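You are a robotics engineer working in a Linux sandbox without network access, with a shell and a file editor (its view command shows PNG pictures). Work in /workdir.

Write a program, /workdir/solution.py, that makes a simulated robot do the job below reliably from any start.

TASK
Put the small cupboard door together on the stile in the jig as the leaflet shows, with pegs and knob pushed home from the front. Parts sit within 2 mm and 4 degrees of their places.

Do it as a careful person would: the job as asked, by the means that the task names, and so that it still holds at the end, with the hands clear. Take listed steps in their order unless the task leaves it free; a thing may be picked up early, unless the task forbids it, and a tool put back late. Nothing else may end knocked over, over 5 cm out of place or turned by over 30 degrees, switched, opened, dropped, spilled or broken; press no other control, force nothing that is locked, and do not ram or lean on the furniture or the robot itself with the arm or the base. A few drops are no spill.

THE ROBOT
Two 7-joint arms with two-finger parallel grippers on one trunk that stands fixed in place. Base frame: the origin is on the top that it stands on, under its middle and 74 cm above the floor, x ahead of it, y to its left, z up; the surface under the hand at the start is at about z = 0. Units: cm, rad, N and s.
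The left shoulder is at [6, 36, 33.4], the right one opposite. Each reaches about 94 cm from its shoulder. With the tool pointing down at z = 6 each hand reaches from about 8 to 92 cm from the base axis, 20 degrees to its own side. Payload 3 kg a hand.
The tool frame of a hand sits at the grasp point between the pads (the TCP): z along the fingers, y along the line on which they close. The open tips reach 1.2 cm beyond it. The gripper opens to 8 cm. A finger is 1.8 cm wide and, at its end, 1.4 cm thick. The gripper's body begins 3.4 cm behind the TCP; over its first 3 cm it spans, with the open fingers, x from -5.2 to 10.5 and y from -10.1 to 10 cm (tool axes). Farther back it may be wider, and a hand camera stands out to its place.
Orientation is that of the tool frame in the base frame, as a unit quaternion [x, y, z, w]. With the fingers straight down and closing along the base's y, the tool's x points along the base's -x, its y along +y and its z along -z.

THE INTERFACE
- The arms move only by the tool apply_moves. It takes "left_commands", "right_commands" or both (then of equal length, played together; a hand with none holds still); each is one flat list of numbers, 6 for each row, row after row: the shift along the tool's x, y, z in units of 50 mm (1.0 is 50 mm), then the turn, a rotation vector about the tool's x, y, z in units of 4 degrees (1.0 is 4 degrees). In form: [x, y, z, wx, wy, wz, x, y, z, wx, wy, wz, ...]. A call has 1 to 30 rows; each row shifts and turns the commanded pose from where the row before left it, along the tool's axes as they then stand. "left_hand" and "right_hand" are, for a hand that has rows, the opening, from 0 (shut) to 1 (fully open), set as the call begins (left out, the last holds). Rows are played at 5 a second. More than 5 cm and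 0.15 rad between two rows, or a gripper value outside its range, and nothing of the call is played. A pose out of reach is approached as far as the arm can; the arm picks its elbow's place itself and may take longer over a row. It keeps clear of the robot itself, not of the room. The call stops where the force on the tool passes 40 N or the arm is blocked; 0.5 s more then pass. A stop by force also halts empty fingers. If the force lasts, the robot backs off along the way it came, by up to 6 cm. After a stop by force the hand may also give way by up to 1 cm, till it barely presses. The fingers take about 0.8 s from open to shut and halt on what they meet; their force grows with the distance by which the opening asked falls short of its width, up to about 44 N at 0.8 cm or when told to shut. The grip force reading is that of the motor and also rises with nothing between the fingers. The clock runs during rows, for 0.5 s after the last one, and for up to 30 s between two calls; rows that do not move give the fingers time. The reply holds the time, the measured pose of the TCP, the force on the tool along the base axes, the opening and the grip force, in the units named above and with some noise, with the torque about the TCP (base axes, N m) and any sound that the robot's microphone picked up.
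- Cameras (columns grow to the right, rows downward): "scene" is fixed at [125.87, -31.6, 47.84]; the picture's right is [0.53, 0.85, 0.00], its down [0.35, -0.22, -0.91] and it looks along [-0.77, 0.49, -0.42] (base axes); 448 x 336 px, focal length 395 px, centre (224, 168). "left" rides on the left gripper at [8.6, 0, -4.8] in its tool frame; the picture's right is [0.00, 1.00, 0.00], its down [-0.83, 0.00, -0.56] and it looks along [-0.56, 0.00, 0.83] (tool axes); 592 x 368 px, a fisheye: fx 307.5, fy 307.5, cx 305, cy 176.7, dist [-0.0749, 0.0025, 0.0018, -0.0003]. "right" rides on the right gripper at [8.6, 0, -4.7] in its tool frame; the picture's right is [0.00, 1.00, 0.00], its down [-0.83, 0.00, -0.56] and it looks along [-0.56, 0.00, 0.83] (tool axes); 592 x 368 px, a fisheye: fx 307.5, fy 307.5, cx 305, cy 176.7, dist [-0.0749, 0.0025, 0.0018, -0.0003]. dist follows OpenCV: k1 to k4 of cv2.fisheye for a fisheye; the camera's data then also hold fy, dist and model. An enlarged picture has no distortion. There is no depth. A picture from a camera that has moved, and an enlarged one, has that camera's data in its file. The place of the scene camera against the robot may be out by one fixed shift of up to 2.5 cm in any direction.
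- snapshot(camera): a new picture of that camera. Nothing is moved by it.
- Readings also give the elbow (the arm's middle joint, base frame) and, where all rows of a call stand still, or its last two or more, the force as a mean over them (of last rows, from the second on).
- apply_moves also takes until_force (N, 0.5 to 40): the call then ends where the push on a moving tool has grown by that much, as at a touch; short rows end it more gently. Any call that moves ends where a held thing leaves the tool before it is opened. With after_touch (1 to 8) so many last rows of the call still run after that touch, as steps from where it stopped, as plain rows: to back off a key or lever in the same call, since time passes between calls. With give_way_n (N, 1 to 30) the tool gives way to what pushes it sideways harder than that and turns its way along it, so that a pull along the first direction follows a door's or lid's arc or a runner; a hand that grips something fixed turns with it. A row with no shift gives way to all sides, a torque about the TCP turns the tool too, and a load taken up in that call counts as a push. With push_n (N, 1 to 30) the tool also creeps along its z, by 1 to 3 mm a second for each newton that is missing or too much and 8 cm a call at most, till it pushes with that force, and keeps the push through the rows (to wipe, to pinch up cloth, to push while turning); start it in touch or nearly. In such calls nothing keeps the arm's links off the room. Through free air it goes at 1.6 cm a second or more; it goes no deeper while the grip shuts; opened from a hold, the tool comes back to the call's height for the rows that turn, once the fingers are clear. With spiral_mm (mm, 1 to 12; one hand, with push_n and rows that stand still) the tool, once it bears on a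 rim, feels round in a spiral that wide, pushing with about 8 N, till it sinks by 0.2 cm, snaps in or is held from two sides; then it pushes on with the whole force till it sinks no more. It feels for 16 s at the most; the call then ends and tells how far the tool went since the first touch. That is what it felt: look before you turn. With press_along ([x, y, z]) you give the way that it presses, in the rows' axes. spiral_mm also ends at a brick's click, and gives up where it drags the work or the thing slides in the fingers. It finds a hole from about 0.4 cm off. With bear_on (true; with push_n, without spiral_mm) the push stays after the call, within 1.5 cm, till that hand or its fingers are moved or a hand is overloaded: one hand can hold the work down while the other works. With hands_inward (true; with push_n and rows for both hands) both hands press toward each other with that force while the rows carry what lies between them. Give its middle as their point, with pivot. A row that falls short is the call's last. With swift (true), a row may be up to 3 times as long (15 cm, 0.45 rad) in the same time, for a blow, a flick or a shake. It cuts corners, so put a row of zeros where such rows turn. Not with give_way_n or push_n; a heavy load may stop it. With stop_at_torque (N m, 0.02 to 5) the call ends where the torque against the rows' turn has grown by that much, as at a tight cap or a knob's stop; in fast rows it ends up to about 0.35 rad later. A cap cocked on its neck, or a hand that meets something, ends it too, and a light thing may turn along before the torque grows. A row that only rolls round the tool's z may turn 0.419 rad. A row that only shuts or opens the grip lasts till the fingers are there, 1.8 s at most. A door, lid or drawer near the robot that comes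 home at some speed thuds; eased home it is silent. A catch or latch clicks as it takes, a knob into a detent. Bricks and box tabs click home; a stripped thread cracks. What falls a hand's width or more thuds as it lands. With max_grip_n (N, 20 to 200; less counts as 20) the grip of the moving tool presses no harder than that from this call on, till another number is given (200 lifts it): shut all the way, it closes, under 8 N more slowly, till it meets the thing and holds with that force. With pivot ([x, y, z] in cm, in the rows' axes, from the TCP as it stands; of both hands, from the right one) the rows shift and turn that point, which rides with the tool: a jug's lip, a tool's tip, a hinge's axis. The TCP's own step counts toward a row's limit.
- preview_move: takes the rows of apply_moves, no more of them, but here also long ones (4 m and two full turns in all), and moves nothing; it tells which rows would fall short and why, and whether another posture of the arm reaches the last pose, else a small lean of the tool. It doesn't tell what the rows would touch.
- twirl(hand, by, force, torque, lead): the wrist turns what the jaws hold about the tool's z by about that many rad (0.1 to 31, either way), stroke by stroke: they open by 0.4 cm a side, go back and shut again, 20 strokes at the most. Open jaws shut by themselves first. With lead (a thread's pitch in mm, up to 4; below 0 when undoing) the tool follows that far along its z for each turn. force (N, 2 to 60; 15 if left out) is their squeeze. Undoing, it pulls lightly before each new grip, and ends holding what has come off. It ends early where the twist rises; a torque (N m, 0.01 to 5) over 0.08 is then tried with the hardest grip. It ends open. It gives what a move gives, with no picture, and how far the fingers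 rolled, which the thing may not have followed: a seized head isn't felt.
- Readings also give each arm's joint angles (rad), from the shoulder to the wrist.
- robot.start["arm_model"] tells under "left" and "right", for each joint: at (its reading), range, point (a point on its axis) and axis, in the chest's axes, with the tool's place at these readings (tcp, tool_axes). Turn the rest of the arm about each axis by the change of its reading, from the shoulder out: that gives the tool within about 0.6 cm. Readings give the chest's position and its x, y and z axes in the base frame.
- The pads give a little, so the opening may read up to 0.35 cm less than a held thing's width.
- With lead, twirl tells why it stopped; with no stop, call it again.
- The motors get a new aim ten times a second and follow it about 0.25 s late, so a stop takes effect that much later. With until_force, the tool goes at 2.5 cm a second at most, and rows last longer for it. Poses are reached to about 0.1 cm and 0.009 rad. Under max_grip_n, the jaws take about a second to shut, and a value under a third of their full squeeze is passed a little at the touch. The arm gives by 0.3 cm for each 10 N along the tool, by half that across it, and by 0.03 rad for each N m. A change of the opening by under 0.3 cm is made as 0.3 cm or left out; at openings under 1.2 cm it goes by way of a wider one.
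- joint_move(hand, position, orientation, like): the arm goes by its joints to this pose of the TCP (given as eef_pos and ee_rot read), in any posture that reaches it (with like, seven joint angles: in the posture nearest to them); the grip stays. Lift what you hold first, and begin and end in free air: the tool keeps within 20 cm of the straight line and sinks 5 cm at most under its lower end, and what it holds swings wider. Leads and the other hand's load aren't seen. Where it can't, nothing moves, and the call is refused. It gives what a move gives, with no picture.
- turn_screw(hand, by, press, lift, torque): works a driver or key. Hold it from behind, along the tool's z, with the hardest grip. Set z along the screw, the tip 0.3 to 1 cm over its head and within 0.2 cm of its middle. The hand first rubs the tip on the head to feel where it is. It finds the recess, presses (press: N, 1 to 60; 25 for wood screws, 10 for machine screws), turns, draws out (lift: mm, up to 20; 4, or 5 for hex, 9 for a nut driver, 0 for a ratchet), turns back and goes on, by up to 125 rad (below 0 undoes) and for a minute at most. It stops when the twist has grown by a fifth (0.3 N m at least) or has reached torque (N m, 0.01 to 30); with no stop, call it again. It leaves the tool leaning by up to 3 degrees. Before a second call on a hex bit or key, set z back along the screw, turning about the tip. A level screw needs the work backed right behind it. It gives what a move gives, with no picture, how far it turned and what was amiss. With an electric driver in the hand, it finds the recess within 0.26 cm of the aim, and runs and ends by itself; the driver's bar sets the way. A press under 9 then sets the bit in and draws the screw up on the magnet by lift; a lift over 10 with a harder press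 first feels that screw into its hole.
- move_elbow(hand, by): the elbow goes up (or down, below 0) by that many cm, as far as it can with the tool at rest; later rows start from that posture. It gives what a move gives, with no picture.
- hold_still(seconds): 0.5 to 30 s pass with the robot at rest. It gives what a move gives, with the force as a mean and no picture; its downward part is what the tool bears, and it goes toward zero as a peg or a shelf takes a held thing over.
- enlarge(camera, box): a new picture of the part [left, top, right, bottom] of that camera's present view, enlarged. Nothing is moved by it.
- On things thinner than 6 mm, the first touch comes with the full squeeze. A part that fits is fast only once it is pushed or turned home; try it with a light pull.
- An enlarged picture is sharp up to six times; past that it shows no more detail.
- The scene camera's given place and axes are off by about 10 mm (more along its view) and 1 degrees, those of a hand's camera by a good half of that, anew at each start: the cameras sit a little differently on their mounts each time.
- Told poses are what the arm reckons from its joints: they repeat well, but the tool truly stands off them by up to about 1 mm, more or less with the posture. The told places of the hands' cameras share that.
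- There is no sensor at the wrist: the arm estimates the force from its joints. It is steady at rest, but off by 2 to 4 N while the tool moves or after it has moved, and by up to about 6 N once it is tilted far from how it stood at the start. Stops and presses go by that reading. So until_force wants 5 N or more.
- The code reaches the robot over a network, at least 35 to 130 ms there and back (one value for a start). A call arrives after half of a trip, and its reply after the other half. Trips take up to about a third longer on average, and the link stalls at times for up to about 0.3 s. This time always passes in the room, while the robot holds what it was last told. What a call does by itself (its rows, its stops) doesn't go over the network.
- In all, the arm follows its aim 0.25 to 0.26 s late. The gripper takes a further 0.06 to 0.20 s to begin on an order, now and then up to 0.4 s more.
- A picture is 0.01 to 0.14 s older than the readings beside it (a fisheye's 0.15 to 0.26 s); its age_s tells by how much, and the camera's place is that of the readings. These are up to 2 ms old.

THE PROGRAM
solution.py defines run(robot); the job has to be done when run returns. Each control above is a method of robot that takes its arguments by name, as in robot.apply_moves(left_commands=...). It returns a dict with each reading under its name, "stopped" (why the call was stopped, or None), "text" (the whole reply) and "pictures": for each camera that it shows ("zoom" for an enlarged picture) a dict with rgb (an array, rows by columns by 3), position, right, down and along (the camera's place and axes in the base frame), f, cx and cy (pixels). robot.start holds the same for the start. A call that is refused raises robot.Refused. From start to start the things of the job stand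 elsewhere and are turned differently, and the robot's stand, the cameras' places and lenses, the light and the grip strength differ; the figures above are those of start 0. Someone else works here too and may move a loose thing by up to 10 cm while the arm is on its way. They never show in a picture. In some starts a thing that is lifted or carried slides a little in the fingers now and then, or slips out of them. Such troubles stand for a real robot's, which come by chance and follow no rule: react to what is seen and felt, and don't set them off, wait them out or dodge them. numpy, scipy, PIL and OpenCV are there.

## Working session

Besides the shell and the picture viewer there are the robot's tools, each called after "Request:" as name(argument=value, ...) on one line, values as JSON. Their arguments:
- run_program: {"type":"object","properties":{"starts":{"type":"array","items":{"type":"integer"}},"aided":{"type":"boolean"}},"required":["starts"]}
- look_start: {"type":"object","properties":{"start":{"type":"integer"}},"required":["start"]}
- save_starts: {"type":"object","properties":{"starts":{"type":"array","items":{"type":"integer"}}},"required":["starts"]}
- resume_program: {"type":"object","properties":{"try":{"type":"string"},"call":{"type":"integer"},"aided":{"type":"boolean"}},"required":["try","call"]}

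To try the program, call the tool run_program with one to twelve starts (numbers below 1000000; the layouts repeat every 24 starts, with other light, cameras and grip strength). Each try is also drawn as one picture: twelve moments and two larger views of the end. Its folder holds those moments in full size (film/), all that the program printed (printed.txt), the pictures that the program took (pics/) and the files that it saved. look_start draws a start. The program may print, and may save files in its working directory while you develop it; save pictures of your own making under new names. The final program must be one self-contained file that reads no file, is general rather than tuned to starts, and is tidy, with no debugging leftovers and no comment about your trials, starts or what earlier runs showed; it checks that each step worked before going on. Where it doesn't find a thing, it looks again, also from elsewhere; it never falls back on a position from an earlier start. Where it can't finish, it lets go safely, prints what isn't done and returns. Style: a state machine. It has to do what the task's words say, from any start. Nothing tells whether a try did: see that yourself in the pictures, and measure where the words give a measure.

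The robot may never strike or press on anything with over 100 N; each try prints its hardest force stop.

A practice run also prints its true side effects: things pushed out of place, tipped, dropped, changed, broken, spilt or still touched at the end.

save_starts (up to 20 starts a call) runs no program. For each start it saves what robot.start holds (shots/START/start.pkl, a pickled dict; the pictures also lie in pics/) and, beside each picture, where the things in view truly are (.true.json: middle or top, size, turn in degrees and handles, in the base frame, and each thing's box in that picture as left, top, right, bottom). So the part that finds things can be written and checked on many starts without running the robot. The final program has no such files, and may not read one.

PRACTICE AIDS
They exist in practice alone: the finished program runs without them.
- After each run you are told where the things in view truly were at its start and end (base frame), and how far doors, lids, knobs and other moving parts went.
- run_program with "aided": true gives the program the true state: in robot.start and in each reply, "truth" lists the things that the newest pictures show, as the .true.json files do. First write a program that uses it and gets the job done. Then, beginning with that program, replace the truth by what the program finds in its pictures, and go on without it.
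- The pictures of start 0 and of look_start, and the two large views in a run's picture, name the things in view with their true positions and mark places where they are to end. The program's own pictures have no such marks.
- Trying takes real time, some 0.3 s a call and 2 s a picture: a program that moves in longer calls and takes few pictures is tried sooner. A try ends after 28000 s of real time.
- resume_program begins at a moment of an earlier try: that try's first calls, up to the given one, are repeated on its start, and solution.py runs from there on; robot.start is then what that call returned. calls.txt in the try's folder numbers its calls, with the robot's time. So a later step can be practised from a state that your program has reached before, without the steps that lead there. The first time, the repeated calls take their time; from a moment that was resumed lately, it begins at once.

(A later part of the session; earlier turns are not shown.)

```bash
cd /workdir; cat src/i_bench.py
```

```text
# ----------------------------------------------------------------------------
# The bench: what the pictures have shown of the things on the table
# ----------------------------------------------------------------------------
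# Pairs of an eye and what it looks at, in the board frame.
SURVEY = {"right": [((-25, 2, 42), (-22, 2, 2)), ((-44, 8, 33), (-22, -2, 2)), ((-16, 26, 44), (-14, 8, 2)),
                    ((-8, 8, 44), (-2, 28, 12))],
          "left": [((2, -6, 42), (-12, 0, 2)), ((-22, -32, 30), (-22, -8, 3)), ((-2, 14, 40), (-14, 8, 2)),
                   ((16, -28, 32), (12, -4, 3))]}

# How far a fit may move each kind of thing: three shifts and three turns.
HAND_MOUNT = [0.6, 0.6, 1.0, 0.012, 0.012, 0.012]
SCENE_MOUNT = [1.5, 1.5, 2.5, 0.02, 0.02, 0.02]
FREE = [1, 1, 1, 0.03, 0.03, 0.03]
STEADY = [0.04, 0.04, 0.04, 0.001, 0.001, 0.001]
SWAY = [0.05, 0.05, 0.05, 0.001, 0.001, 0.001]
NEARBY = [0.15, 0.15, 0.15, 0.004, 0.004, 0.004]
ON_BOARD = [0.05, 0.05, 0.02, 0.003, 0.003, 0.003]
IN_JOINT = [0.03, 0.03, 0.02, 0.012, 0.012, 0.012]
LOOSE = [0.3, 0.3, 0.2, 0.04, 0.04, 0.06]
IN_HAND = [0.3, 0.05, 0.3, 0.01, 0.06, 0.01]
ASKEW = [0.3, 0.3, 0.3, 0.1, 0.1, 0.1]


class Lost:
    """A part that has to be looked for, near a point or anywhere."""

    def __init__(self, kind, near):
        self.kind, self.near = kind, near


def directions(headings, heights):
    return np.array([[math.cos(a) * math.cos(e), math.sin(a) * math.cos(e), math.sin(e)]
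                     for a, e in grid(headings, heights) * DEG])


def around(body, margin=1.0):
    """The corners of a box round the body."""
    ends = body.shape.edges[:, :2].reshape(-1, 3)
    return carry(body.pose, grid(*np.transpose([ends.min(axis=0) - margin, ends.max(axis=0) + margin])))


class Bench:
    """The board, the door and the loose parts, and the ways to look at them.

    The board is fitted anew wherever a hand works, which takes up that arm's own error there;
    home is its pose from the survey, kept up with the scene camera.
    """

    def __init__(self, rig):
        self.rig, self.rng = rig, rig.rng
        self.board, self.home = Body("board", BOARD, np.eye(4)), None
        self.hinge, self.hinge_home = Body("hinge stile", HINGE_STILE, HINGE_AT, self.board), HINGE_AT
        self.leaflet = Body("leaflet", LEAFLET, np.eye(4))
        self.steps = door_steps(self.hinge)
        self.slots = [slot for step in self.steps for slot in step]
        self.bodies = rig.bodies = [self.board, self.hinge]
        self.bodies += [Part(kind, place, self.board) for kind, places in RACKS.items() for place in places]
        self.lost = [Lost("rail", None) for _ in JOINTS]
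        self.views, self.found = [], False
        self.watched, self.clearness = None, 0     # the scene camera's own error, and how well it shows the board

    def loose(self, *kinds):
        return [b for b in self.bodies if isinstance(b, Part) and b.base is self.board and b.kind in (kinds or Part.KINDS)]

    def others(self, body):
        return boxes_of([b for b in self.bodies if b is not body])

    def reset(self):
        """Put board and door back at home."""
        self.board.pose, self.hinge.place = self.home, self.hinge_home
        for slot in self.slots:
            if slot.done:
                slot.part.place = slot.nearest(slot.part.place)

    def track(self):
        """Follow the board, which may creep on the table, with the scene camera. Tells whether it is still found."""
        self.reset()
        view = self.rig.picture(None, carry(self.home, grid((-36, 30), (-18, 18), (0, 8))))
        slack = {self.board: [0.5, 0.5, 0.001, 0.0001, 0.0001, 0.02], self.hinge: None}
        share, _ = fit([view], slack, self.bodies, reach=(0.8, 0.4, 0.2, 0.1))[self.board]
        if self.watched is None:
            self.watched, self.clearness = inv(self.home) @ self.board.pose, share
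        now = self.board.pose @ inv(self.watched)
        log("track", round(share, 2), round(self.clearness, 2), untwist(inv(self.home) @ now)[[0, 1, 5]])  # DBG
        if share < self.clearness - 0.18:
            self.found = False
        elif share > 0.55 and np.dot(apart(self.home, now), (1, 20)) > 0.1:
            self.home = now
        self.reset()
        return self.found

    def lose(self, part, near):
        if part.slot:
            part.slot.part, part.slot.done, part.slot.presses = None, False, 0
        self.bodies.remove(part)
        self.lost.append(Lost(part.kind, near))

    # -- the whole table -----------------------------------------------------
    def tour(self, stations, span):
        """Pictures from the stations, taken from above all that may stand on the table, and of the span."""
        rig, views = self.rig, []
        rig.unseen = Boxes.span((-45, 38), both(24), (0, 16)).at(self.board.pose)
        if self.leaflet not in self.bodies:
            rig.unseen += Boxes.span(both(35), (17, 55), (0, 27)).at(self.board.pose)
        for arm in rig.arms:
            if arm.middle[2] < 30:
                rig.park(arm)
        for arm in rig.arms[::-1]:
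            own = []
            for eye, target in stations[arm.name]:
                offsets = np.vstack([np.zeros(3), 6 * np.eye(3), -6 * np.eye(3)[:2], 8 * self.rng.normal(size=(3, 3))])
                q, cost = rig.viewpoint(arm, carry(self.board.pose, target), carry(self.board.pose, eye + offsets),
                                        0.15 * norm(offsets, axis=1), own)
                if np.isfinite(cost):
                    rig.travel(arm, q)
                    own.append(rig.picture(arm, carry(arm.pose @ CAMERA_MOUNT, grid((-7.2, 7.2), (-7.8, 5.5), [10]))))
            rig.park(arm)
            views += own
        rig.unseen = Boxes()
        return views + [rig.picture(None, carry(self.board.pose, points)) for points in span]

    def mounts(self, views, sway):
        """The slack of the views and of their lenses."""
        return {**{view.lens: SCENE_MOUNT if view.lens is self.rig.scene_lens else HAND_MOUNT for view in views},
                **dict.fromkeys(views, sway)}

    def aim_scene_lens(self, views, marks):
        """Fit the scene camera to the marks from several starts. Gives the share of their edges that match."""
        lens, trials = self.rig.scene_lens, []
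        starts = [twist((0, 0, 0, *step, 0)) for step in sorted(0.015 * grid(range(-3, 4), range(-3, 4)), key=norm)]
        for lens.fix, rough in [(lens.fix, ()), (starts[0], (2, 1))] + [(start, (1,)) for start in starts]:
            shares = fit(views, {**dict.fromkeys(marks), **self.mounts(views, None)}, rough=rough,
                         reach=(0.8, 0.5, 0.3, 0.2, 0.1), count=150)
            trials.append((overall(shares.values()), lens.fix))
            if trials[-1][0] > 0.78:
                break
        share, lens.fix = max(trials, key=lambda trial: trial[0])
        log("scene", [round(t[0], 2) for t in trials])  # DBG
        return share

    def survey(self):
        """Find the board, how the cameras sit, the leaflet and the lost parts. Tells whether the board was found."""
        rig = self.rig
        if self.home is None:
            cameras = {"left": rig.left, "right": rig.right, "scene": None}
            self.board.pose, _ = find_board([rig.view_of(p, cameras[name]) for name, p in rig.cameras.items()], self.rng)
        views = self.views = self.tour(SURVEY, [grid((-42, end), (-22, 24), (0, 10)) for end in (36, 2)])
        self.board.pose, _ = find_board(views, self.rng, self.board.pose)
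        marks = [self.hinge] + self.loose("stile", "panel") + [s.part for s in self.slots if s.part and not s.is_pin]
        slack = {self.board: [3, 3, 0.05, 0.001, 0.001, 0.1], **dict.fromkeys(marks)}
        near, far = views[:-2], views[-2:]
        fit(near, {**slack, **self.mounts(near, None)}, rough=(3, 2, 1.2), reach=(), count=200)
        fit(near, {**slack, **self.mounts(near, FREE)}, rough=(1.5, 1, 0.6), reach=(0.8, 0.5, 0.3, 0.2), count=200)
        clear = self.aim_scene_lens(far, [self.board] + marks)
        slack.update(dict.fromkeys(marks, ON_BOARD))
        shares = fit(views, {**slack, **self.mounts(views, STEADY)}, reach=(0.15, 0.1), count=200)
        log([untwist(l.fix) for l in (rig.left.lens, rig.right.lens, rig.scene_lens)], [round(norm(v.sway[:3, 3]), 2) for v in views])  # DBG
        log("board", shares)  # DBG
        self.home, self.hinge_home, self.watched = self.board.pose, self.hinge.place, None
        self.leaflet.pose, _ = find_leaflet(views, self.board, self.rng)
        if self.leaflet not in self.bodies:
            self.bodies.append(self.leaflet)
        fit(views, {self.leaflet: [1, 1, 0.01, 0.001, 0.001, 0.05]}, self.bodies, reach=(0.8, 0.4, 0.2))
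        self.found = min(shares[self.board][0], shares[self.hinge][0], clear) > 0.62
        if self.found:
            for slot in self.slots:
                slot.done = slot.done and (slot.is_pin or shares[slot.part][0] > 0.55)
            self.identify(views)
        else:
            rig.left.lens.fix = rig.right.lens.fix = np.eye(4)
        return self.found

    def calibrate(self):
        """Refine the cameras' mounts, the board and the parts with all pictures since the survey."""
        slack = {self.board: [0.3, 0.3, 0.05, 0.001, 0.001, 0.01], self.hinge: ON_BOARD}
        slack.update(dict.fromkeys(self.loose("rail", "stile", "panel"), [0.2, 0.2, 0.2, 0.03, 0.03, 0.03]))
        fit(self.views, {**slack, **self.mounts(self.views, STEADY)}, self.bodies, reach=(0.4, 0.2, 0.1, 0.06), count=150)
        self.home, self.hinge_home, self.views, self.watched = self.board.pose, self.hinge.place, [], None

    def identify(self, views):
        """Give up the loose parts that the views don't show in their places, and find the lost ones."""
        for part in self.loose():
            before = part.place
            share, count = fit(views, {part: LOOSE}, self.bodies, reach=(0.5, 0.25, 0.12), count=100)[part]
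            if count > 30 and share < 0.5:
                log("missing", part.kind, round(share, 2), count)  # DBG
                self.lose(part, carry(self.board.pose, before[:3, 3]))
            elif count < 100 or part.kind != "rail":
                part.place = before
        for lost in sorted(self.lost, key=lambda lost: list(Part.KINDS).index(lost.kind)):
            region = (self.board.middle, 60) if lost.near is None else (lost.near, 20)
            found = find_part(lost.kind, Part.KINDS[lost.kind][0], views, self.board, self.bodies, self.rng, *region)
            if found is not None:
                part = Part(lost.kind, inv(self.board.pose) @ found, self.board)
                part.place = rolled(part.place, Z) if part.is_pin else part.place
                self.bodies.append(part)
                self.lost.remove(lost)
                log("found", lost.kind, untwist(self.bodies[-1].place))  # DBG

    def search(self, near):
        """Look for the lost parts from all round a point."""
        spot = np.append(carry(inv(self.board.pose), near)[:2], 2.0)
        turned = self.rng.uniform(0, 60)
        ring = [spot + 32 * way for way in directions(turned + np.arange(0, 360, 72), [58])] + [spot + 32 * Z]
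        ring.sort(key=lambda eye: carry(self.board.pose, eye)[1])
        stations = {"right": [(eye, spot) for eye in ring[:3]], "left": [(eye, spot) for eye in ring[3:]]}
        views = self.tour(stations, [spot + CORNERS * [16, 16, 6]])
        fit(views, {self.board: None, self.hinge: None, **dict.fromkeys(views, NEARBY)}, self.bodies, reach=(0.3, 0.15))
        keep(views[:3], self.bodies, "search")  # DBG
        self.identify(views)

    # -- one thing from near by ----------------------------------------------
    def visit(self, arms, target, eyes, costs, move, count):
        """Move the camera that does it most easily to one of the eyes, which come best first. Gives its arm, or None.

        So many of the first eyes are tried, and some of the others. An eye with no way to it rules out its like.
        """
        for _ in range(3):
            some = [*range(len(eyes))[:count], *range(len(eyes))[count::1 + len(eyes) // (4 * count)]]
            choices = [(*self.rig.viewpoint(arm, target, eyes[some], costs[some]), arm) for arm in arms if some]
            q, cost, arm = min(choices, key=lambda choice: choice[1], default=(None, np.inf, None))
            if not np.isfinite(cost):
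                break
            with contextlib.suppress(NoWay):
                move(arm, q)
                return arm
            log("no way to an eye")  # DBG
            others = norm(eyes - (arm.chain.forward(q)[0] @ CAMERA_MOUNT)[:3, 3], axis=1) > 10
            eyes, costs = eyes[others], costs[others]
        return None

    def look_at(self, target, eyes, costs):
        """Bring either hand's camera to one of the eyes. Gives its arm, or None."""
        order = np.argsort(costs)
        return self.visit(self.rig.arms, target, eyes[order], costs[order], self.rig.bring, 6)

    def look(self, arm, points, helper=None):
        """Enlarged pictures of the points by the arm's camera, the scene camera and the helper's camera."""
        others = [None, helper] if helper else [None]
        return [self.rig.picture(arm, points)] + [self.rig.picture(a, points).ride(self.board, self.home) for a in others]

    def post_helper(self, arm, slot, tools):
        """Bring the other hand's camera to see the slot from another side, clear of the arm at these poses.

        Gives that hand, or None.
        """
        rig, helper, target = self.rig, self.rig.other(arm), slot.mouth - 0.8 * slot.way
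        postures, _ = arm.chain.solve(np.array(tools), [arm.q] * len(tools), 12)
        swept = [(HAND + fingers(arm.gap + 0.9)).at(tool) + arm.limbs(q) for tool, q in zip(tools, postures)]
        screens = self.others(arm.load) + swept[0]
        marks = np.vstack([slot.mouth + slot.corners @ self.hinge.pose[:3, :3].T - back * slot.way for back in (0.3, 0.9, 1.6)])
        sights = unit(target - np.array([(tools[0] @ CAMERA_MOUNT)[:3, 3], rig.cameras["scene"]["position"]]))
        ways = directions(range(0, 360, 15), (5, 12, 22, 35, 50))
        eyes = np.vstack([target + far * ways for far in (*(slot.viewing * np.array([1.1, 1.5, 1.9])), 37, 44)])
        ways = unit(eyes - target)
        hidden = np.array([screens.hide(eye, marks).mean() for eye in eyes])
        costs = (3 * (ways @ slot.way) ** 2 + (ways @ sights.T) ** 2 @ [2, 1] + 4 * hidden
                 + 0.06 * norm(eyes - target, axis=1) + self.rng.uniform(0, 0.4, len(eyes)))
        order = [k for k in np.argsort(costs) if hidden[k] < 0.4 and screens.distances(eyes[k:k + 1]).min() > 5]
        rig.unseen = sum(swept, Boxes()).grown(1.0)
        posted = self.visit([helper], target, eyes[order], costs[order], rig.travel, 10)
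        rig.unseen = Boxes()
        log("helper", carry(inv(self.hinge.pose), (helper.pose @ CAMERA_MOUNT)[:3, 3]) - carry(inv(self.hinge.pose), target)) if posted else log("no helper", len(order))  # DBG
        return posted

    def read_side(self, rail, side):
        """Look for a groove in one of a rail's narrow sides. Tells whether the rail is still there."""
        screens, scored = self.others(rail), []
        for eye in np.vstack([rail.middle + far * directions(range(0, 360, 20), (22, 33, 44, 55, 75)) for far in (22, 34)]):
            if side * (eye - rail.middle) @ rail.pose[:3, 0] > 0.4 * norm(eye - rail.middle):
                seen, square = side_in_sight(rail, side, eye, screens)
                if seen.sum() >= 8:
                    scored.append((3 * (1 - square) + 1.5 * (1 - seen.mean()) + 0.02 * norm(eye - rail.middle), eye))
        arm = self.look_at(rail.middle, np.array([s[1] for s in scored]), np.array([s[0] for s in scored]))
        if arm is None:
            return True
        view = self.rig.picture(arm, around(rail))
        there = seek([view], rail, shift(*rail.middle), [1.2, 1.2, 0.2, 0.03, 0.03, 0.15], LOOSE, self.bodies, self.rng) > 0.6
        keep([view], self.bodies, "side")  # DBG
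        if there:
            rail.grooves[int(side > 0)] += groove_evidence(view, rail, side, screens)
            self.views += [view] if self.views else []
        return there

    def fit_door(self, views, focus, reach, extra=None):
        """Fit board and door, and the extra bodies with their slack, as they stand round the focus."""
        slack = {self.board: (focus, NEARBY), self.hinge: ON_BOARD, **{view: SWAY for view in views if view.base}}
        for slot in self.slots:
            if slot.done and not slot.is_pin:
                slot.part.place = slot.nearest(slot.part.place)
                slack[slot.part] = (self.hinge.pose @ shift(slot.place[0, 3]), IN_JOINT)
        return fit(views, {**slack, **(extra or {})}, self.bodies, reach=reach)

    def locate(self, view, focus, door):
        """Fit the board to one hand camera's view, from several starts across it."""
        trials = []
        for step in sorted(0.22 * grid((0, -1, 1), (0, -1, 1)), key=norm):
            self.board.pose = moved(self.home, view.pose[:3, :2] @ step)
            shares = fit([view], {self.board: (focus, NEARBY), **dict.fromkeys(door)}, self.bodies,
                         reach=(0.2, 0.1, 0.06), count=120)
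            drift = norm(carry(self.board.pose @ inv(self.home), focus[:3, 3]) - focus[:3, 3])
            trials.append((overall(shares.values()) - 0.2 * drift, self.board.pose))
            if trials[-1][0] > 0.85:
                break
        self.board.pose = max(trials, key=lambda trial: trial[0])[1]
        self.note = f"{trials[0][0]:.2f}>{max(t[0] for t in trials):.2f} {carry(inv(self.home) @ self.board.pose @ inv(self.home), focus[:3, 3]) - carry(inv(self.home), focus[:3, 3])}"  # DBG

    def align(self, views, focus):
        """Fit board and door afresh, and tie the other cameras' views to them. Gives the share that matches."""
        self.reset()
        door = [self.hinge] + [slot.part for slot in self.slots if slot.done and not slot.is_pin]
        fit(views[1:2], {self.board: None, **dict.fromkeys(door), views[1]: NEARBY}, self.bodies,
            reach=(0.3, 0.15, 0.1), count=150)
        note = ""  # DBG
        for view in views[2:]:
            self.locate(view.ride(None, None), focus, door)
            view.ride(self.board, self.board.pose)
            note = "helper " + self.note  # DBG
        self.locate(views[0], focus, door)
        share = overall(self.fit_door(views, focus, (0.16, 0.08)).values())
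        log("  align", round(share, 2), self.note, note)  # DBG
        return share

    def refit(self, part, arm, far=1.2, angle=0.15):
        """Look at a loose part and fit it anew, so far from where it was. Tells whether it is there."""
        views, before = self.look(arm, around(part, far + 1)), part.place
        self.align(views, shift(*part.middle))
        share = seek(views, part, shift(*part.middle), [far, far, 0.2, 0.03, 0.03, angle], LOOSE, self.bodies, self.rng)
        if share > 0.5:
            share = self.fit_door(views, shift(*part.middle), (0.15, 0.1, 0.06), {part: LOOSE})[part][0]
        keep(views, self.bodies, "refit")  # DBG
        if share < 0.6:
            part.place = before
        return share >= 0.6

    def measure(self, arm, views, focus, earlier=()):
        """Fit the held part and the door together; earlier views count for the part unless it has slid since.

        Gives the shares of the part's and the door's edges that match.
        """
        part, slack = arm.load, IN_HAND if arm.hold.sure else ASKEW
        for view, before in zip(views[1:], earlier[1:]):
            view.home, view.sway = before.home, before.sway
        if not earlier:
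            self.align(views, focus)
        if not earlier or fit(views, {part: None}, self.bodies, reach=(0.1,))[part][0] < 0.65:
            for view in earlier:
                view.stale = part
            seek(views, part, arm.pose, np.array(slack) * [4, 2, 4, 4, 6, 1], slack, self.bodies, self.rng)
        shares = self.fit_door([*views, *earlier], focus, (0.16, 0.08, 0.05), {part: (arm.pose, slack)})
        held, _ = shares.pop(part)
        log("measure", part.kind, round(held, 2), "door", round(overall(shares.values()), 2), "hand", untwist(part.place @ arm.hold.tool), len(earlier))  # DBG
        keep(views, self.bodies, "measure")  # DBG
        return held, overall(shares.values())

    def see_held(self, arm, cameras):
        """Fit the part that the arm holds in the air to pictures by these cameras. Tells whether it shows."""
        part = arm.load
        views = [self.rig.picture(camera, around(part, 2.0)) for camera in cameras]
        share = seek(views, part, arm.pose, [1.2, 0.2, 1.0, 0.1, 0.4, 0.1], ASKEW, self.bodies, self.rng)
        keep(views, self.bodies, "held")  # DBG
        return share > 0.5

    def standing_out(self, slot, views):
        """How far the slot's part stands out of its place; None where the views don't show it there."""
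        part, done, trials = slot.part, slot.done, []
        slot.done = False
        if self.align(views, slot.pose) < 0.45:
            raise Trouble("the door does not show clearly")
        place, way = slot.nearest(part.pose, slot.pose), slot.way
        for out in (0, 0.25, 0.5, 0.8, 1.1, 1.5, 1.9, 2.3):
            part.pose, droop = moved(place, -out * way), slot.is_pin * min(out, 1.0)
            slack = (frame(way, X + Y + Z, slot.mouth), [0.03, 0.03, 0.2, 0.01 + 0.06 * droop, 0.01 + 0.06 * droop, 0.01])
            share, count = fit(views, {part: slack}, self.bodies, reach=(0.2 + 0.2 * droop, 0.12, 0.06), count=200)[part]
            trials.append((share * min(1, count / 30), part.place))
        share, part.place = max(trials, key=lambda trial: trial[0])
        slot.done = done
        out = max((place[:3, 3] - carry(part.pose, p) + place[:3, :3] @ p) @ way for p in slot.corners)
        log("out", slot.name, round(out, 3), [round(t[0], 2) for t in trials])  # DBG
        keep(views, self.bodies, "verify")  # DBG
        return out if share > 0.5 else None

    def inspect(self, slot):
        """How far the slot's part stands out, seen from near by across its way in."""
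        part, place = slot.part, slot.pose
        target = place[:3, 3] - (0.6 if slot.is_pin else 0) * slot.way
        ways = directions(range(180, 361, 15), (5, 20, 35, 50, 65, 80)) @ self.hinge.pose[:3, :3].T
        slant = np.abs(ways @ slot.way) if slot.is_pin else 1 - ways @ -self.hinge.pose[:3, 1]
        good = (slant > 0.15) & (slant < 0.6) if slot.is_pin else slant < 0.3
        eyes = np.vstack([target + far * slot.viewing * ways[good] for far in (1, 1.4)])
        costs = np.tile(3 * slant[good], 2) + 0.04 * norm(eyes - target, axis=1)
        free = [not self.others(part).grown(-0.1).hide(eye, target[None] - 0.7 * self.hinge.pose[:3, 1])[0] for eye in eyes]
        arm = self.look_at(target, eyes[free], costs[free])
        if arm is None:
            raise Trouble(f"no camera gets a view of the {slot.name}")
        return self.standing_out(slot, self.look(arm, around(part, 2.0)))

    def review(self):
        """The slots whose parts do not show in their places in a picture of the whole door."""
        middle = self.hinge.pose @ shift(z=6.1)
        ways = directions(range(240, 301, 15), (35, 45, 55)) @ self.hinge.pose[:3, :3].T
        arm = self.look_at(middle[:3, 3], middle[:3, 3] + 28 * ways, 2 * np.abs(ways @ middle[:3, 0]))
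        if arm is None:
            raise Trouble("no camera gets a view of the door")
        views = self.look(arm, carry(middle, CORNERS * [14, 4, 9]))
        self.align(views, middle)
        shares = fit(views[:1], {slot.part: IN_JOINT for slot in self.slots}, self.bodies, reach=(0.12, 0.08))
        log("review", shares)  # DBG
        keep(views, self.bodies, "review")  # DBG
        return [slot for slot in self.slots if shares[slot.part][0] < 0.5 and shares[slot.part][1] > 20]
```

```bash
cd /workdir; cat src/f_find.py
```

```text
# ----------------------------------------------------------------------------
# Finding things
# ----------------------------------------------------------------------------
def on_table(places):
    """Poses from rows of x, y and turn."""
    places = np.atleast_2d(places)
    m = np.tile(np.eye(4), (len(places), 1, 1))
    m[:, 0, 0] = m[:, 1, 1] = np.cos(places[:, 2])
    m[:, 1, 0], m[:, 0, 1] = np.sin(places[:, 2]), -np.sin(places[:, 2])
    m[:, :2, 3] = places[:, :2]
    return m


def likeness(views, images, poses, points, pattern):
    """How well the images, read at the points of each pose, follow the pattern (-1 to 1)."""
    score = np.zeros(len(poses))
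    for first in range(0, len(poses), 2000):
        part = poses[first:first + 2000]
        world = points @ part[:, :3, :3].transpose(0, 2, 1) + part[:, None, :3, 3]
        total, weight = 0, 0.35 * len(points)
        for view, image in zip(views, images):
            pixels, seen = view.project(world)
            values = view.pick(image, pixels)
            count = np.maximum(seen.sum(axis=1), 1)
            a = (values - ((values * seen).sum(axis=1) / count)[:, None]) * seen
            b = (pattern - ((pattern * seen).sum(axis=1) / count)[:, None]) * seen
            total += count * (a * b).sum(axis=1) / np.sqrt(
                ((a * a).sum(axis=1) + 0.002 * count) * ((b * b).sum(axis=1) + 0.05 * count))
            weight += count
        score[first:first + 2000] = total / weight
    return score


def climb(score, places, spread, rng, rounds=7, width=20):
    """The best place near the most promising ones, and its score."""
    values = score(places)
    for k in range(rounds):
        best = np.argsort(-values)[:max(3, width - 4 * k)]
        trials = np.repeat(places[best], 30, axis=0)
        trials += rng.normal(size=trials.shape) * spread * 0.7 ** k
        places, values = np.vstack([places[best], trials]), np.concatenate([values[best], score(trials)])
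    return places[values.argmax()], values.max()


def edge_maps(view, reach):
    """For four directions, how near each pixel is to an edge across that direction (0 to 1)."""
    right, down = (cv2.Sobel(view.layers, cv2.CV_32F, k, 1 - k, scale=0.25) for k in (1, 0))
    maps = []
    for angle in np.arange(4) * math.pi / 4:
        across = norm(math.cos(angle) * right + math.sin(angle) * down, axis=2)
        aslant = norm(math.cos(angle) * down - math.sin(angle) * right, axis=2)
        edge = (across > FAINT + 0.015) & (across > 1.3 * aslant)
        maps.append(np.exp(-cv2.distanceTransform((~edge).astype(np.uint8), cv2.DIST_L2, 3) / reach))
    return np.array(maps)


def seek(views, body, pivot, spread, slack, around, rng):
    """Search round the body's pose, so far in the pivot's frame, and fit it where its edges match best.

    Returns the share of its edge points that lie on an edge.
    """
    start, screens, probes = body.pose, boxes_of(set(around) | {body}), []
    for view in views:
        points, normals = view.outline(body, screens, 80)
        if len(points) > 10:
            directions = np.round(np.arctan2(normals[:, 1], normals[:, 0]) / (math.pi / 4)).astype(int) % 4
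            probes.append((view, points, directions, edge_maps(view, 0.15 * view.f / norm(body.middle - view.eye))))

    def score(steps):
        poses, total = pivot @ twist(steps) @ inv(pivot) @ start, np.zeros(len(steps))
        for view, points, directions, maps in probes:
            pixels, seen = view.project(points @ poses[:, :3, :3].transpose(0, 2, 1) + poses[:, None, :3, 3])
            column, row = (np.where(seen[..., None], pixels, 0) + 0.5).astype(int).transpose(2, 0, 1)
            total += np.where(seen, maps[directions, row, column], 0.35).mean(axis=1)
        return total

    trials = []
    for wide in (0, 0.4, 1, 1):
        step = np.zeros(6)
        if wide:
            step, _ = climb(score, wide * rng.uniform(-1, 1, (2500, 6)) * spread, 0.1 * np.array(spread), rng, 5)
        body.pose = pivot @ twist(step) @ inv(pivot) @ start
        share, count = fit(views, {body: (pivot, slack)}, around, reach=(0.3, 0.15, 0.08), count=150)[body]
        trials.append((share * min(1, count / 40), body.pose))
        if trials[-1][0] > 0.82:
            break
    share, body.pose = max(trials, key=lambda trial: trial[0])
    log("seek", body.kind, [round(t[0], 2) for t in trials], untwist(inv(pivot) @ body.pose @ inv(start) @ pivot))  # DBG
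    return share


def find_board(views, rng, near=None):
    """The board's pose from its colours: blue within its rim, wood in the jig, cherry in the racks."""
    blue = np.vstack([grid(np.arange(-33, 34, 6), (-15, -5, 0, 10, 15), [DECK]),
                      grid((-33, 33), np.arange(-12, 13, 4), [DECK])])
    table = np.vstack([grid(np.arange(-33, 34, 4), (-19.5, 19.5), [DECK]),
                       grid((-37.5, 37.5), np.arange(-16, 17, 3), [DECK])])
    wood = np.vstack([grid(np.arange(-11, 12, 2), [5], [7.2]), grid(np.arange(-11, 12, 3), [-11], [3.4])])
    cherry = grid((23, 25, 27), (4, 11.5), (6, 9))
    points = np.vstack([blue, table, wood, cherry])
    pattern = np.repeat([-1.0, 0.2, 1.0, 2.0], [len(blue), len(table), len(wood), len(cherry)])
    images = [cv2.GaussianBlur(np.clip(v.warmth, -0.45, 0.3), (0, 0), v.f / 200) for v in views]
    if near is None:
        places = grid(np.arange(20, 85, 3.5), np.arange(-45, 46, 3.5), np.arange(0, 360, 7.5) * DEG)
    else:
        places = grid(np.arange(-12, 13, 2), np.arange(-12, 13, 2), np.arange(-12, 13, 3) * DEG)
        places += near[0, 3], near[1, 3], math.atan2(near[1, 0], near[0, 0])
    place, score = climb(lambda p: likeness(views, images, on_table(p), points, pattern),
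                         places, np.array([1.5, 1.5, 0.05]), rng)
    return on_table(place)[0], score


def find_leaflet(views, board, rng):
    """The leaflet behind the board: a white sheet against all that is round it."""
    rings = [np.vstack([grid(np.arange(-20, 21, 2), (-out, 29.7 + out), [0]),
                        grid((-21 - out, 21 + out), np.arange(1, 29, 2), [0])]) for out in (-1.2, -0.4, 0.4, 1.2)]
    points = carry(LEAFLET_SLOPE, np.vstack(rings))
    pattern = np.repeat([1.0, -1.0], len(points) // 2)
    images = [cv2.GaussianBlur(np.log(v.light + 12) + np.minimum(v.warmth, 0.08), (0, 0), v.f / 200) for v in views]
    places = grid(np.arange(-24, 25, 2), np.arange(14, 42, 1.5), np.arange(-30, 31, 4) * DEG)
    place, score = climb(lambda p: likeness(views, images, board.pose @ on_table(p), points, pattern),
                         places, np.array([1.0, 1.0, 0.03]), rng)
    return board.pose @ on_table(place)[0], score


class Hull:
    """Where in space all pictures show wood that belongs to no known body.

    The floor is as warm as wood, so only wood seen against the board, the table round it or,
    for less, the leaflet counts as proof.
    """

    def __init__(self, views, board, known):
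        self.views, self.board, self.maps = views, board, []
        self.solids = boxes_of(known) + Boxes.span(both(99), both(99), (-9, 0)).at(board.pose)
        raised = boxes_of([b for b in known if b.kind != "leaflet"])
        raised = raised.only(raised.halves[:, 0] < 30).grown(0.05)
        ground = Boxes.span((-56, 48), (-21, 36), (-0.1, 0)).at(board.pose)
        for view in views:
            shown = view.valid & ~view.covered(raised + view.robot_boxes)
            paper = view.covered(boxes_of([b for b in known if b.kind == "leaflet"]))
            pale = view.blue(board, known) + 0.26
            if (paper & shown).sum() > 2000:
                pale = np.where(paper, np.clip(np.percentile(view.warmth[paper & shown], 35), pale, pale + 0.08), pale)
            wood = np.clip((view.warmth - pale) / 0.1, 0, 1)
            doubt = np.log(0.2 + 0.8 * cv2.dilate(wood, np.ones((2, 2))))
            proof = np.where(paper, 0.3, view.covered(ground))
            self.maps.append((np.dstack([doubt, proof, np.ones_like(proof)]) * shown[..., None]).astype(np.float32))

    def at(self, points, enough=2):
        """How sure the pictures are of wood at each point (0 to 1), if so many proofs are enough."""
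        total = 0
        for view, image in zip(self.views, self.maps):
            pixels, seen = view.project(points)
            total = total + seen[..., None] * view.pick(image, pixels)
        return np.exp(total[..., 0]) * np.minimum(total[..., 1] / enough, 1) * np.clip((total[..., 2] - 1) / 2, 0, 1)

    def filling(self, poses, inner, outer=None):
        """How well a shape with these inner and outer points fills the hull at each pose."""
        spots = inner @ poses[:, :3, :3].transpose(0, 2, 1) + poses[:, None, :3, 3]
        if outer is None:
            return self.at(spots).mean(axis=1)
        flat = spots.reshape(-1, 3)
        near = self.solids.only(self.solids.distances(flat[::97]).min(axis=1) < 2)
        free = (near.distances(flat).min(axis=0, initial=1) > -0.05).reshape(spots.shape[:2])
        return (self.at(spots) * free).mean(axis=1) - 0.6 * self.filling(poses, outer)

    def lumps(self, near, within, step):
        """The connected parts of the hull within so far from a point, as lists of points, the surest first."""
        middle = carry(inv(self.board.pose), near)
        cells = [np.arange(max(m - within, low), min(m + within, high), step)
                 for m, low, high in zip(middle, (-52, -22), (46, 36))]
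        points = carry(self.board.pose, np.stack(np.meshgrid(*cells, np.arange(0.5, 16, step)), axis=-1))
        inside = np.array([self.at(layer) > 0.4 for layer in points])
        inside[inside] = self.solids.distances(points[inside]).min(axis=0) > 0.25
        labels, count = ndimage.label(inside, np.ones((3, 3, 3)))
        return sorted((points[labels == k + 1] for k in range(count)),
                      key=lambda lump: -np.sort(self.at(lump, len(self.views)))[-50:].sum())

    def guesses(self, shape, lump, step, rng):
        """The likeliest poses of the shape in a lump whose points lie so far apart."""
        inner, outer = shape.probes(0.2 * step, 60), shape.probes(-0.3 - 0.3 * step, 40)
        seeds = rng.permutation(lump)[:200]
        poses = np.tile(TURNS, (len(seeds), 1, 1))
        poses[:, :3, 3] = np.repeat(seeds, len(TURNS), axis=0)
        poses = poses[np.argsort(-self.filling(poses, 0.8 * inner[:3]))[:5000]]
        poses = poses[np.argsort(-self.filling(poses, inner[:20]))[:800]]
        scores, found = self.filling(poses, inner, outer), []
        for _ in range(4):
            start = poses[scores.argmax()]
            scores[(norm(poses[:, :3, 3] - start[:3, 3], axis=1) < 0.3 * norm(inner[0]))
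                   & (np.abs(np.einsum("nab,ab->nb", poses[:, :3, :3], start[:3, :3])).min(axis=1) > 0.8)] = -1
            best, score = climb(lambda p: self.filling(start @ twist(p), inner, outer), np.zeros((1, 6)),
                                np.repeat([0.4 * step, 0.1], 3), rng, 6, 4)
            if score > 0.35:
                found.append(start @ twist(best))
        return found


TURNS = np.array([turn(Z, a) @ m for a in np.arange(0, 360, 12) * DEG for m in (np.eye(4), turn(X, 90 * DEG), turn(Y, 90 * DEG))]
                 + [pose(m) for m in Rotation.random(200, 1).as_matrix()])


def levelled(m):
    """The pose tipped so that its most upright axis is plumb."""
    axis = m[:3, np.abs(m[2, :3]).argmax()]
    tip = Rotation.align_vectors([np.sign(axis[2]) * Z], [axis])[0].as_matrix()
    return pose(tip @ m[:3, :3], m[:3, 3])


def find_part(kind, shape, views, board, known, rng, near, within):
    """The pose of a shape, lying anyhow so far from a point, that the known bodies do not account for; or None."""
    extent = np.ptp(shape.edges[:, 0], axis=0)
    step, hull = min(1.0, 0.1 * extent.max()), Hull(views, board, known)
    lumps = [lump for lump in hull.lumps(near, within, step) if len(lump) * step ** 3 > 0.12 * extent.prod()]
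    best, found = 0.62, None
    for lump in lumps[:1] + lumps[:2] + lumps[:4] + lumps[:2]:
        for m in hull.guesses(shape, lump, step, rng):
            for start in (m, levelled(m), levelled(m) @ turn(np.eye(3)[extent.argmax()], 90 * DEG)):
                body = Body(kind, shape, start)
                share, count = fit(views, {body: [0.6, 0.6, 0.6, 0.15, 0.15, 0.15]}, known,
                                   reach=(0.7, 0.35, 0.15), count=60)[body]
                share *= min(1, count / 120)
                if share > best and shape.boxes.gaps(body.pose[None], hull.solids)[0] > -0.4:
                    best, found = share, body.pose
            if best > 0.8:
                log("find", kind, round(best, 2))  # DBG
                return found
    log("find weak", kind, round(best, 2))  # DBG
    return found
```

```bash
cd /workdir; cat src/d_vision.py; grep -H "find \|found " runs/034_start76/log.txt runs/032_start4/log.txt | head -30; ls runs/037_start52/k | head -30
```

```text
# ----------------------------------------------------------------------------
# Pictures and the fitting of shapes to their edges
# ----------------------------------------------------------------------------
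class Lens:
    """How a camera truly sits against its told pose, and the board's warmth in it."""

    def __init__(self):
        self.fix, self.blue = np.eye(4), -0.24


class View:
    """One picture as that of a pinhole camera."""

    def __init__(self, picture, lens, robot_boxes=None, hands=()):
        rgb = np.asarray(picture["rgb"])
        self.f, self.centre = float(picture["f"]), np.array([picture["cx"], picture["cy"]]) - 0.5
        self.valid = np.ones(rgb.shape[:2], bool)
        if picture.get("model") == "fisheye":
            old = np.array([[self.f, 0, self.centre[0]], [0, picture["fy"], self.centre[1]], [0, 0, 1]])
            self.f, self.centre = 0.8 * self.f, np.array([400.0, 260.0])
            new = np.array([[self.f, 0, self.centre[0]], [0, self.f, self.centre[1]], [0, 0, 1]])
            maps = cv2.fisheye.initUndistortRectifyMap(old, np.array(picture["dist"], float), np.eye(3),
                                                       new, (800, 520), cv2.CV_32FC1)
            self.valid = cv2.remap(np.ones(rgb.shape[:2], np.float32), *maps, cv2.INTER_LINEAR) > 0.99
            rgb = cv2.remap(rgb, *maps, cv2.INTER_LINEAR)
        self.rgb, self.lens = rgb, lens
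        self.robot_boxes = Boxes() if robot_boxes is None else robot_boxes
        axes = np.column_stack([picture["right"], picture["down"], picture["along"]])
        self.told = pose(Rotation.from_matrix(axes).as_matrix(), picture["position"])
        self.sway, self.base, self.home = np.eye(4), None, None
        self.stale = None     # a held body that has slid since
        self.hands = {hand: hand.place for hand in hands}
        soft = cv2.GaussianBlur(rgb.astype(np.float32), (0, 0), 0.7)
        logs = np.log(soft + 12)
        self.warmth = logs[..., 0] - logs[..., 2]
        self.redness = logs[..., 0] - logs[..., 1]
        self.light = soft.mean(axis=2)
        self.layers = np.dstack([np.sqrt(self.light + 8) / 7, self.warmth, self.redness])

    @property
    def pose(self):
        m = self.told @ self.lens.fix @ self.sway
        return m if self.base is None else self.base.pose @ inv(self.home) @ m

    def ride(self, base, home):
        """From now on keep to the body as it was seen at its home pose."""
        self.base, self.home = base, home
        return self

    @property
    def eye(self):
        return self.pose[:3, 3]

    def project(self, points):
        """Pixels of the points, and which of them are in the picture."""
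        p = carry(inv(self.pose), points)
        pixels = self.centre + self.f * p[..., :2] / np.maximum(p[..., 2:], 0.5)
        rows, columns = self.valid.shape
        inside = ((p[..., 2] > 0.5) & (pixels[..., 0] > 1) & (pixels[..., 1] > 1)
                  & (pixels[..., 0] < columns - 2) & (pixels[..., 1] < rows - 2))
        return pixels, inside & self.pick(self.valid, pixels)

    @staticmethod
    def pick(image, pixels):
        column = np.clip(pixels[..., 0] + 0.5, 0, image.shape[1] - 1).astype(int)
        row = np.clip(pixels[..., 1] + 0.5, 0, image.shape[0] - 1).astype(int)
        return image[row, column]

    def covered(self, boxes):
        """The pixels that the boxes cover."""
        mask = np.zeros(self.valid.shape, np.uint8)
        for m, half in zip(inv(self.pose) @ boxes.poses, boxes.halves):
            p = carry(m, CORNERS * half)
            ahead, behind = p[p[:, 2] > 1], p[p[:, 2] <= 1]
            if len(ahead):
                cuts = [a + (b - a) * (a[2] - 1) / (a[2] - b[2]) for a in ahead for b in behind]
                p = np.vstack([ahead] + cuts)
                pixels = np.clip(self.centre + self.f * p[:, :2] / p[:, 2:], -3e4, 3e4)
                cv2.fillConvexPoly(mask, cv2.convexHull(pixels.round().astype(np.int32)), 1)
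        return mask > 0

    def blue(self, board, around):
        """The warmth of the board's blue in this picture."""
        points = carry(board.pose, grid(np.arange(-33, 34, 1.5), np.arange(-15, 16, 1.5), [DECK + 0.05]))
        pixels, seen = self.project(points)
        seen[seen] = ~(boxes_of(around) + self.robot_boxes).hide(self.eye, points[seen])
        if seen.sum() > 30:
            self.lens.blue = float(np.percentile(self.pick(self.warmth, pixels[seen]), 45))
        return self.lens.blue

    def outline(self, body, screens, count=400, by_colour=False):
        """Points on the body's visible edges (in its frame) and the edges' normals in the picture.

        by_colour takes only the outline against the ground, with the normals toward the warmer side.
        """
        edges = body.shape.edges
        sight = unit(carry(inv(body.pose), self.eye) - edges[:, :2].mean(axis=1))
        one, two = (sight * edges[:, 2]).sum(axis=1), (sight * edges[:, 3]).sum(axis=1)
        thin = np.minimum(np.abs(one), np.abs(two)) < 0.06
        rim = one * two < 0
        keep = np.where(body.shape.smooth, rim, (np.maximum(one, two) > 0.06) & (rim | ~thin))
        if by_colour:
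            keep &= edges[:, 4].any(axis=1) & (rim | (one == two))
        edges = edges[keep]
        ends = carry(inv(self.pose) @ body.pose, edges[:, :2])
        lengths = norm(edges[:, 1] - edges[:, 0], axis=1)
        seen = norm(np.cross(ends[:, 1] - ends[:, 0], unit(ends.mean(axis=1))), axis=1)
        marks = np.concatenate([[0], np.cumsum(seen)])
        if marks[-1] < 1e-6:
            return np.zeros((0, 3)), np.zeros((0, 2))
        step = max(marks[-1] / (4 * count), 3 * norm(ends, axis=2).min() / self.f)
        places = np.arange(step / 2, marks[-1], step)
        which = np.searchsorted(marks, places) - 1
        share = (places - marks[which]) / seen[which]
        way = edges[which, 1] - edges[which, 0]
        points = edges[which, 0] + share[:, None] * way
        world = carry(body.pose, points)
        pixels, good = self.project(world)
        ahead, _ = self.project(carry(body.pose, points + 0.02 * way / lengths[which, None]))
        good[good] = ~(screens.grown(-0.03) + self.robot_boxes).hide(self.eye, world[good])
        chosen = np.nonzero(good)[0]
        if len(chosen) > count:
            chosen = chosen[np.linspace(0, len(chosen) - 1, count).astype(int)]
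        normals = unit(ahead - pixels)[:, ::-1] * [1, -1]
        if by_colour:
            aside, _ = self.project(carry(body.pose, points + 0.02 * edges[which, 4]))
            normals *= np.sign(((aside - pixels) * normals).sum(axis=1))[:, None]
        return points[chosen], normals[chosen]

    def edges_near(self, pixels, normals, reach, by_colour=False):
        """Offsets and strengths of the clearest edges that cross each normal."""
        stride = max(1.0, reach / 14)
        offsets = np.arange(-math.ceil(reach / stride) - 2, math.ceil(reach / stride) + 3) * stride
        layers = self.layers if stride < 1.5 else cv2.GaussianBlur(self.layers, (0, 0), 0.5 * stride)
        tangents = normals[:, ::-1] * [-1, 1]
        strips = []
        for aside in (-2 * stride, 0, 2 * stride):
            grid = (pixels + aside * tangents)[:, None] + offsets[:, None] * normals[:, None]
            strip = cv2.remap(layers, grid.astype(np.float32), None, cv2.INTER_LINEAR,
                              borderMode=cv2.BORDER_REPLICATE)
            strips.append(strip[:, 2:] - strip[:, :-2])
        if by_colour:
            slope = 0.6 * np.min([strip[..., 1] for strip in strips], axis=0)
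        else:
            slope = norm(sum(strips), axis=2) / 3 - 0.5 * norm(strips[0] - strips[2], axis=2)
        before, here, after = slope[:, :-2], slope[:, 1:-1], slope[:, 2:]
        peaks = np.where((here >= before) & (here > after), here, 0)
        best = np.argsort(-peaks, axis=1)[:, :4]
        before, here, after, strength = (np.take_along_axis(a, best, 1) for a in (before, here, after, peaks))
        fine = 0.5 * (after - before) / np.maximum(2 * here - before - after, 1e-6)
        return offsets[2:-2][best] + stride * np.clip(fine, -0.5, 0.5), strength


FAINT = 0.035


def relived(views):
    """Each view in turn, with the hands put back to where they were when it was taken."""
    for view in views:
        now = {hand: hand.place for hand in view.hands}
        for hand in now:
            hand.place = view.hands[hand]
        try:
            yield view
        finally:
            for hand in now:
                hand.place = now[hand]


def fit(views, slack, around=(), rough=(), reach=(0.3, 0.15, 0.08), count=300):
    """Move bodies, lenses and views till the bodies' edges meet those in the views.

    slack maps each of them to how far it may go: six numbers in its own frame, a pair of a frame
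    and such numbers, or None for a body that only goes along with its base. rough and reach list
    how far, in cm, each round looks: first for steps in colour, then for any edge.
    Returns for each body the share of its visible edge points that lie on an edge, and their number.
    """
    bodies = [thing for thing in slack if isinstance(thing, Body)]
    things = [thing for thing in slack if slack[thing] is not None]
    fields = [{Lens: "fix", View: "sway"}.get(type(thing), "place") for thing in things]
    column = {thing: 6 * k for k, thing in enumerate(things)}
    state, origin, pivot, widths = np.zeros(6 * len(things)), {}, {}, []
    for thing, field in zip(things, fields):
        given = slack[thing]
        pivot[thing] = inv(thing.pose) @ given[0] if len(given) == 2 else np.eye(4)
        origin[thing] = thing.place if field == "place" else np.eye(4)
        widths.append(np.maximum(given[1] if len(given) == 2 else given, 1e-5))
        if field != "place":
            state[column[thing]:column[thing] + 6] = untwist(getattr(thing, field))
    stiffness = 1 / np.concatenate(widths + [np.zeros(0)]) ** 2

    def sightings(view, span, by_colour):
        """For each body, points on its edges, their normals, and the edges in the view that may be theirs."""
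        screens = boxes_of(bodies + [b for b in around if b not in slack])
        for body in (b for b in bodies if b is not view.stale):
            points, normals = view.outline(body, screens, count, by_colour)
            if len(points) >= 4:
                world = carry(body.pose, points)
                pixels, _ = view.project(world)
                width = max(3.0, span * view.f / np.median(norm(world - view.eye, axis=1)))
                offsets, strength = view.edges_near(pixels, normals, width, by_colour)
                yield body, points, normals, (pixels * normals).sum(axis=1)[:, None] + offsets, strength, width

    tally = {}
    for span, by_colour in [(r, True) for r in rough] + [(r, False) for r in reach]:
        groups = {view: list(sightings(view, span, by_colour)) for view in relived(views)}
        for share in (0.7, 0.5, 0.3, 0.2) if things else (0.2,):
            square, pull = np.diag(stiffness), -stiffness * state
            tally = {body: np.zeros(2) for body in bodies}
            for view, (body, points, normals, aims, strength, width) in ((v, g) for v in relived(views) for g in groups[v]):
                p = carry(inv(view.pose) @ body.pose, points)
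                pixels = view.centre + view.f * p[:, :2] / p[:, 2:]
                misses = aims - (pixels * normals).sum(axis=1)[:, None]
                scale = max(0.9, share * width)
                belief = np.clip(strength / 0.12, 0, 1) * (strength > FAINT) / (1 + (misses / scale) ** 2) ** 2
                miss = np.take_along_axis(misses, belief.argmax(axis=1)[:, None], 1)[:, 0]
                weight = belief.max(axis=1) / max(1.0, 0.5 * scale) ** 2 * min(1.0, 120 / len(points))
                near = max(1.3, 0.03 * view.f / np.median(p[:, 2]))
                tally[body] += ((np.abs(misses) < near) & (strength > FAINT)).any(axis=1).sum(), len(points)
                grad = np.column_stack([normals, -(normals * p[:, :2]).sum(axis=1) / p[:, 2]]) * view.f / p[:, 2:]
                blocks = [(column[c], -np.hstack([grad, np.cross(p, grad)])) for c in (view.lens, view) if c in column]
                for mover, sign in [(b, 1) for b in body.lineage()] + [(view.base, -1)]:
                    if mover in column:
                        into = inv(mover.pose @ pivot[mover]) @ view.pose
                        turned = grad @ into[:3, :3].T
                        blocks.append((column[mover], sign * np.hstack([turned, np.cross(carry(into, p), turned)])))
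                for i, a in blocks:
                    pull[i:i + 6] += a.T @ (weight * miss)
                    for j, b in blocks:
                        square[i:i + 6, j:j + 6] += a.T @ (weight[:, None] * b)
            state += np.linalg.solve(square, pull)
            for thing, field in zip(things, fields):
                step = twist(state[column[thing]:column[thing] + 6])
                setattr(thing, field, origin[thing] @ pivot[thing] @ step @ inv(pivot[thing]))
    return {body: (float(hits / max(total, 1)), int(total)) for body, (hits, total) in tally.items()}


def overall(shares):
    """The share of all edge points of a fit that lie on an edge."""
    return sum(share * count for share, count in shares) / max(1, sum(count for _, count in shares))
runs/034_start76/log.txt:[30 t54] find rail 0.84
runs/034_start76/log.txt:[30 t54] found rail [-4.096 11.805  4.458  1.082  1.389  1.406]
runs/034_start76/log.txt:[30 t54] find rail 0.86
runs/034_start76/log.txt:[30 t54] found rail [-11.902 -16.703   2.396   1.456   0.697   0.697]
runs/034_start76/log.txt:[30 t54] find rail 0.83
runs/034_start76/log.txt:[30 t54] found rail [-5.749 12.435  2.449  1.274 -1.093 -1.073]
runs/034_start76/log.txt:[213 t385]    [refused] joint_move it found no way there; nothing moved
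runs/034_start76/log.txt:[215 t386]    [refused] joint_move it found no way there; nothing moved
runs/034_start76/log.txt:[217 t387]    [refused] joint_move it found no way there; nothing moved
runs/034_start76/log.txt:[219 t389]    [refused] joint_move it found no way there; nothing moved
runs/034_start76/log.txt:[263 t466]    [refused] joint_move it found no way there; nothing moved
runs/034_start76/log.txt:[265 t467]    [refused] joint_move it found no way there; nothing moved
runs/034_start76/log.txt:[267 t468]    [refused] joint_move it found no way there; nothing moved
runs/032_start4/log.txt:[30 t56] find rail 0.86
runs/032_start4/log.txt:[30 t56] found rail [-11.909 -16.69    2.401   1.456   0.694   0.699]
runs/032_start4/log.txt:[30 t56] find rail 0.85
runs/032_start4/log.txt:[30 t56] found rail [-4.082 11.782  4.457  1.321 -1.021 -1.013]
runs/032_start4/log.txt:[30 t56] find weak rail 0.62
runs/032_start4/log.txt:[79 t155] find rail 0.88
runs/032_start4/log.txt:[79 t155] found rail [-5.693 12.42   2.457  1.13   1.331  1.334]
runs/032_start4/log.txt:[238 t412]    [refused] joint_move it found no way there; nothing moved
runs/032_start4/log.txt:[240 t414]    [refused] joint_move it found no way there; nothing moved
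runs/032_start4/log.txt:[242 t416]    [refused] joint_move it found no way there; nothing moved
runs/032_start4/log.txt:[244 t417]    [refused] joint_move it found no way there; nothing moved
runs/032_start4/log.txt:[246 t418]    [refused] joint_move it found no way there; nothing moved
runs/032_start4/log.txt:[360 t594] find stile 0.91
runs/032_start4/log.txt:[360 t594] found stile [-5.284 -5.771  3.04   0.066 -3.14   0.019]
0054_search.jpg
0054_search.pkl
0110_search.jpg
0110_search.pkl
0165_search.jpg
0165_search.pkl
0199_side.jpg
0199_side.pkl
0202_side.jpg
0202_side.pkl
0205_side.jpg
0205_side.pkl
0211_side.jpg
0211_side.pkl
0214_side.jpg
0214_side.pkl
0221_refit.jpg
0221_refit.pkl
0230_measure.jpg
0230_measure.pkl
0236_refit.jpg
0236_refit.pkl
0244_refit.jpg
0244_refit.pkl
0251_refit.jpg
0251_refit.pkl
```

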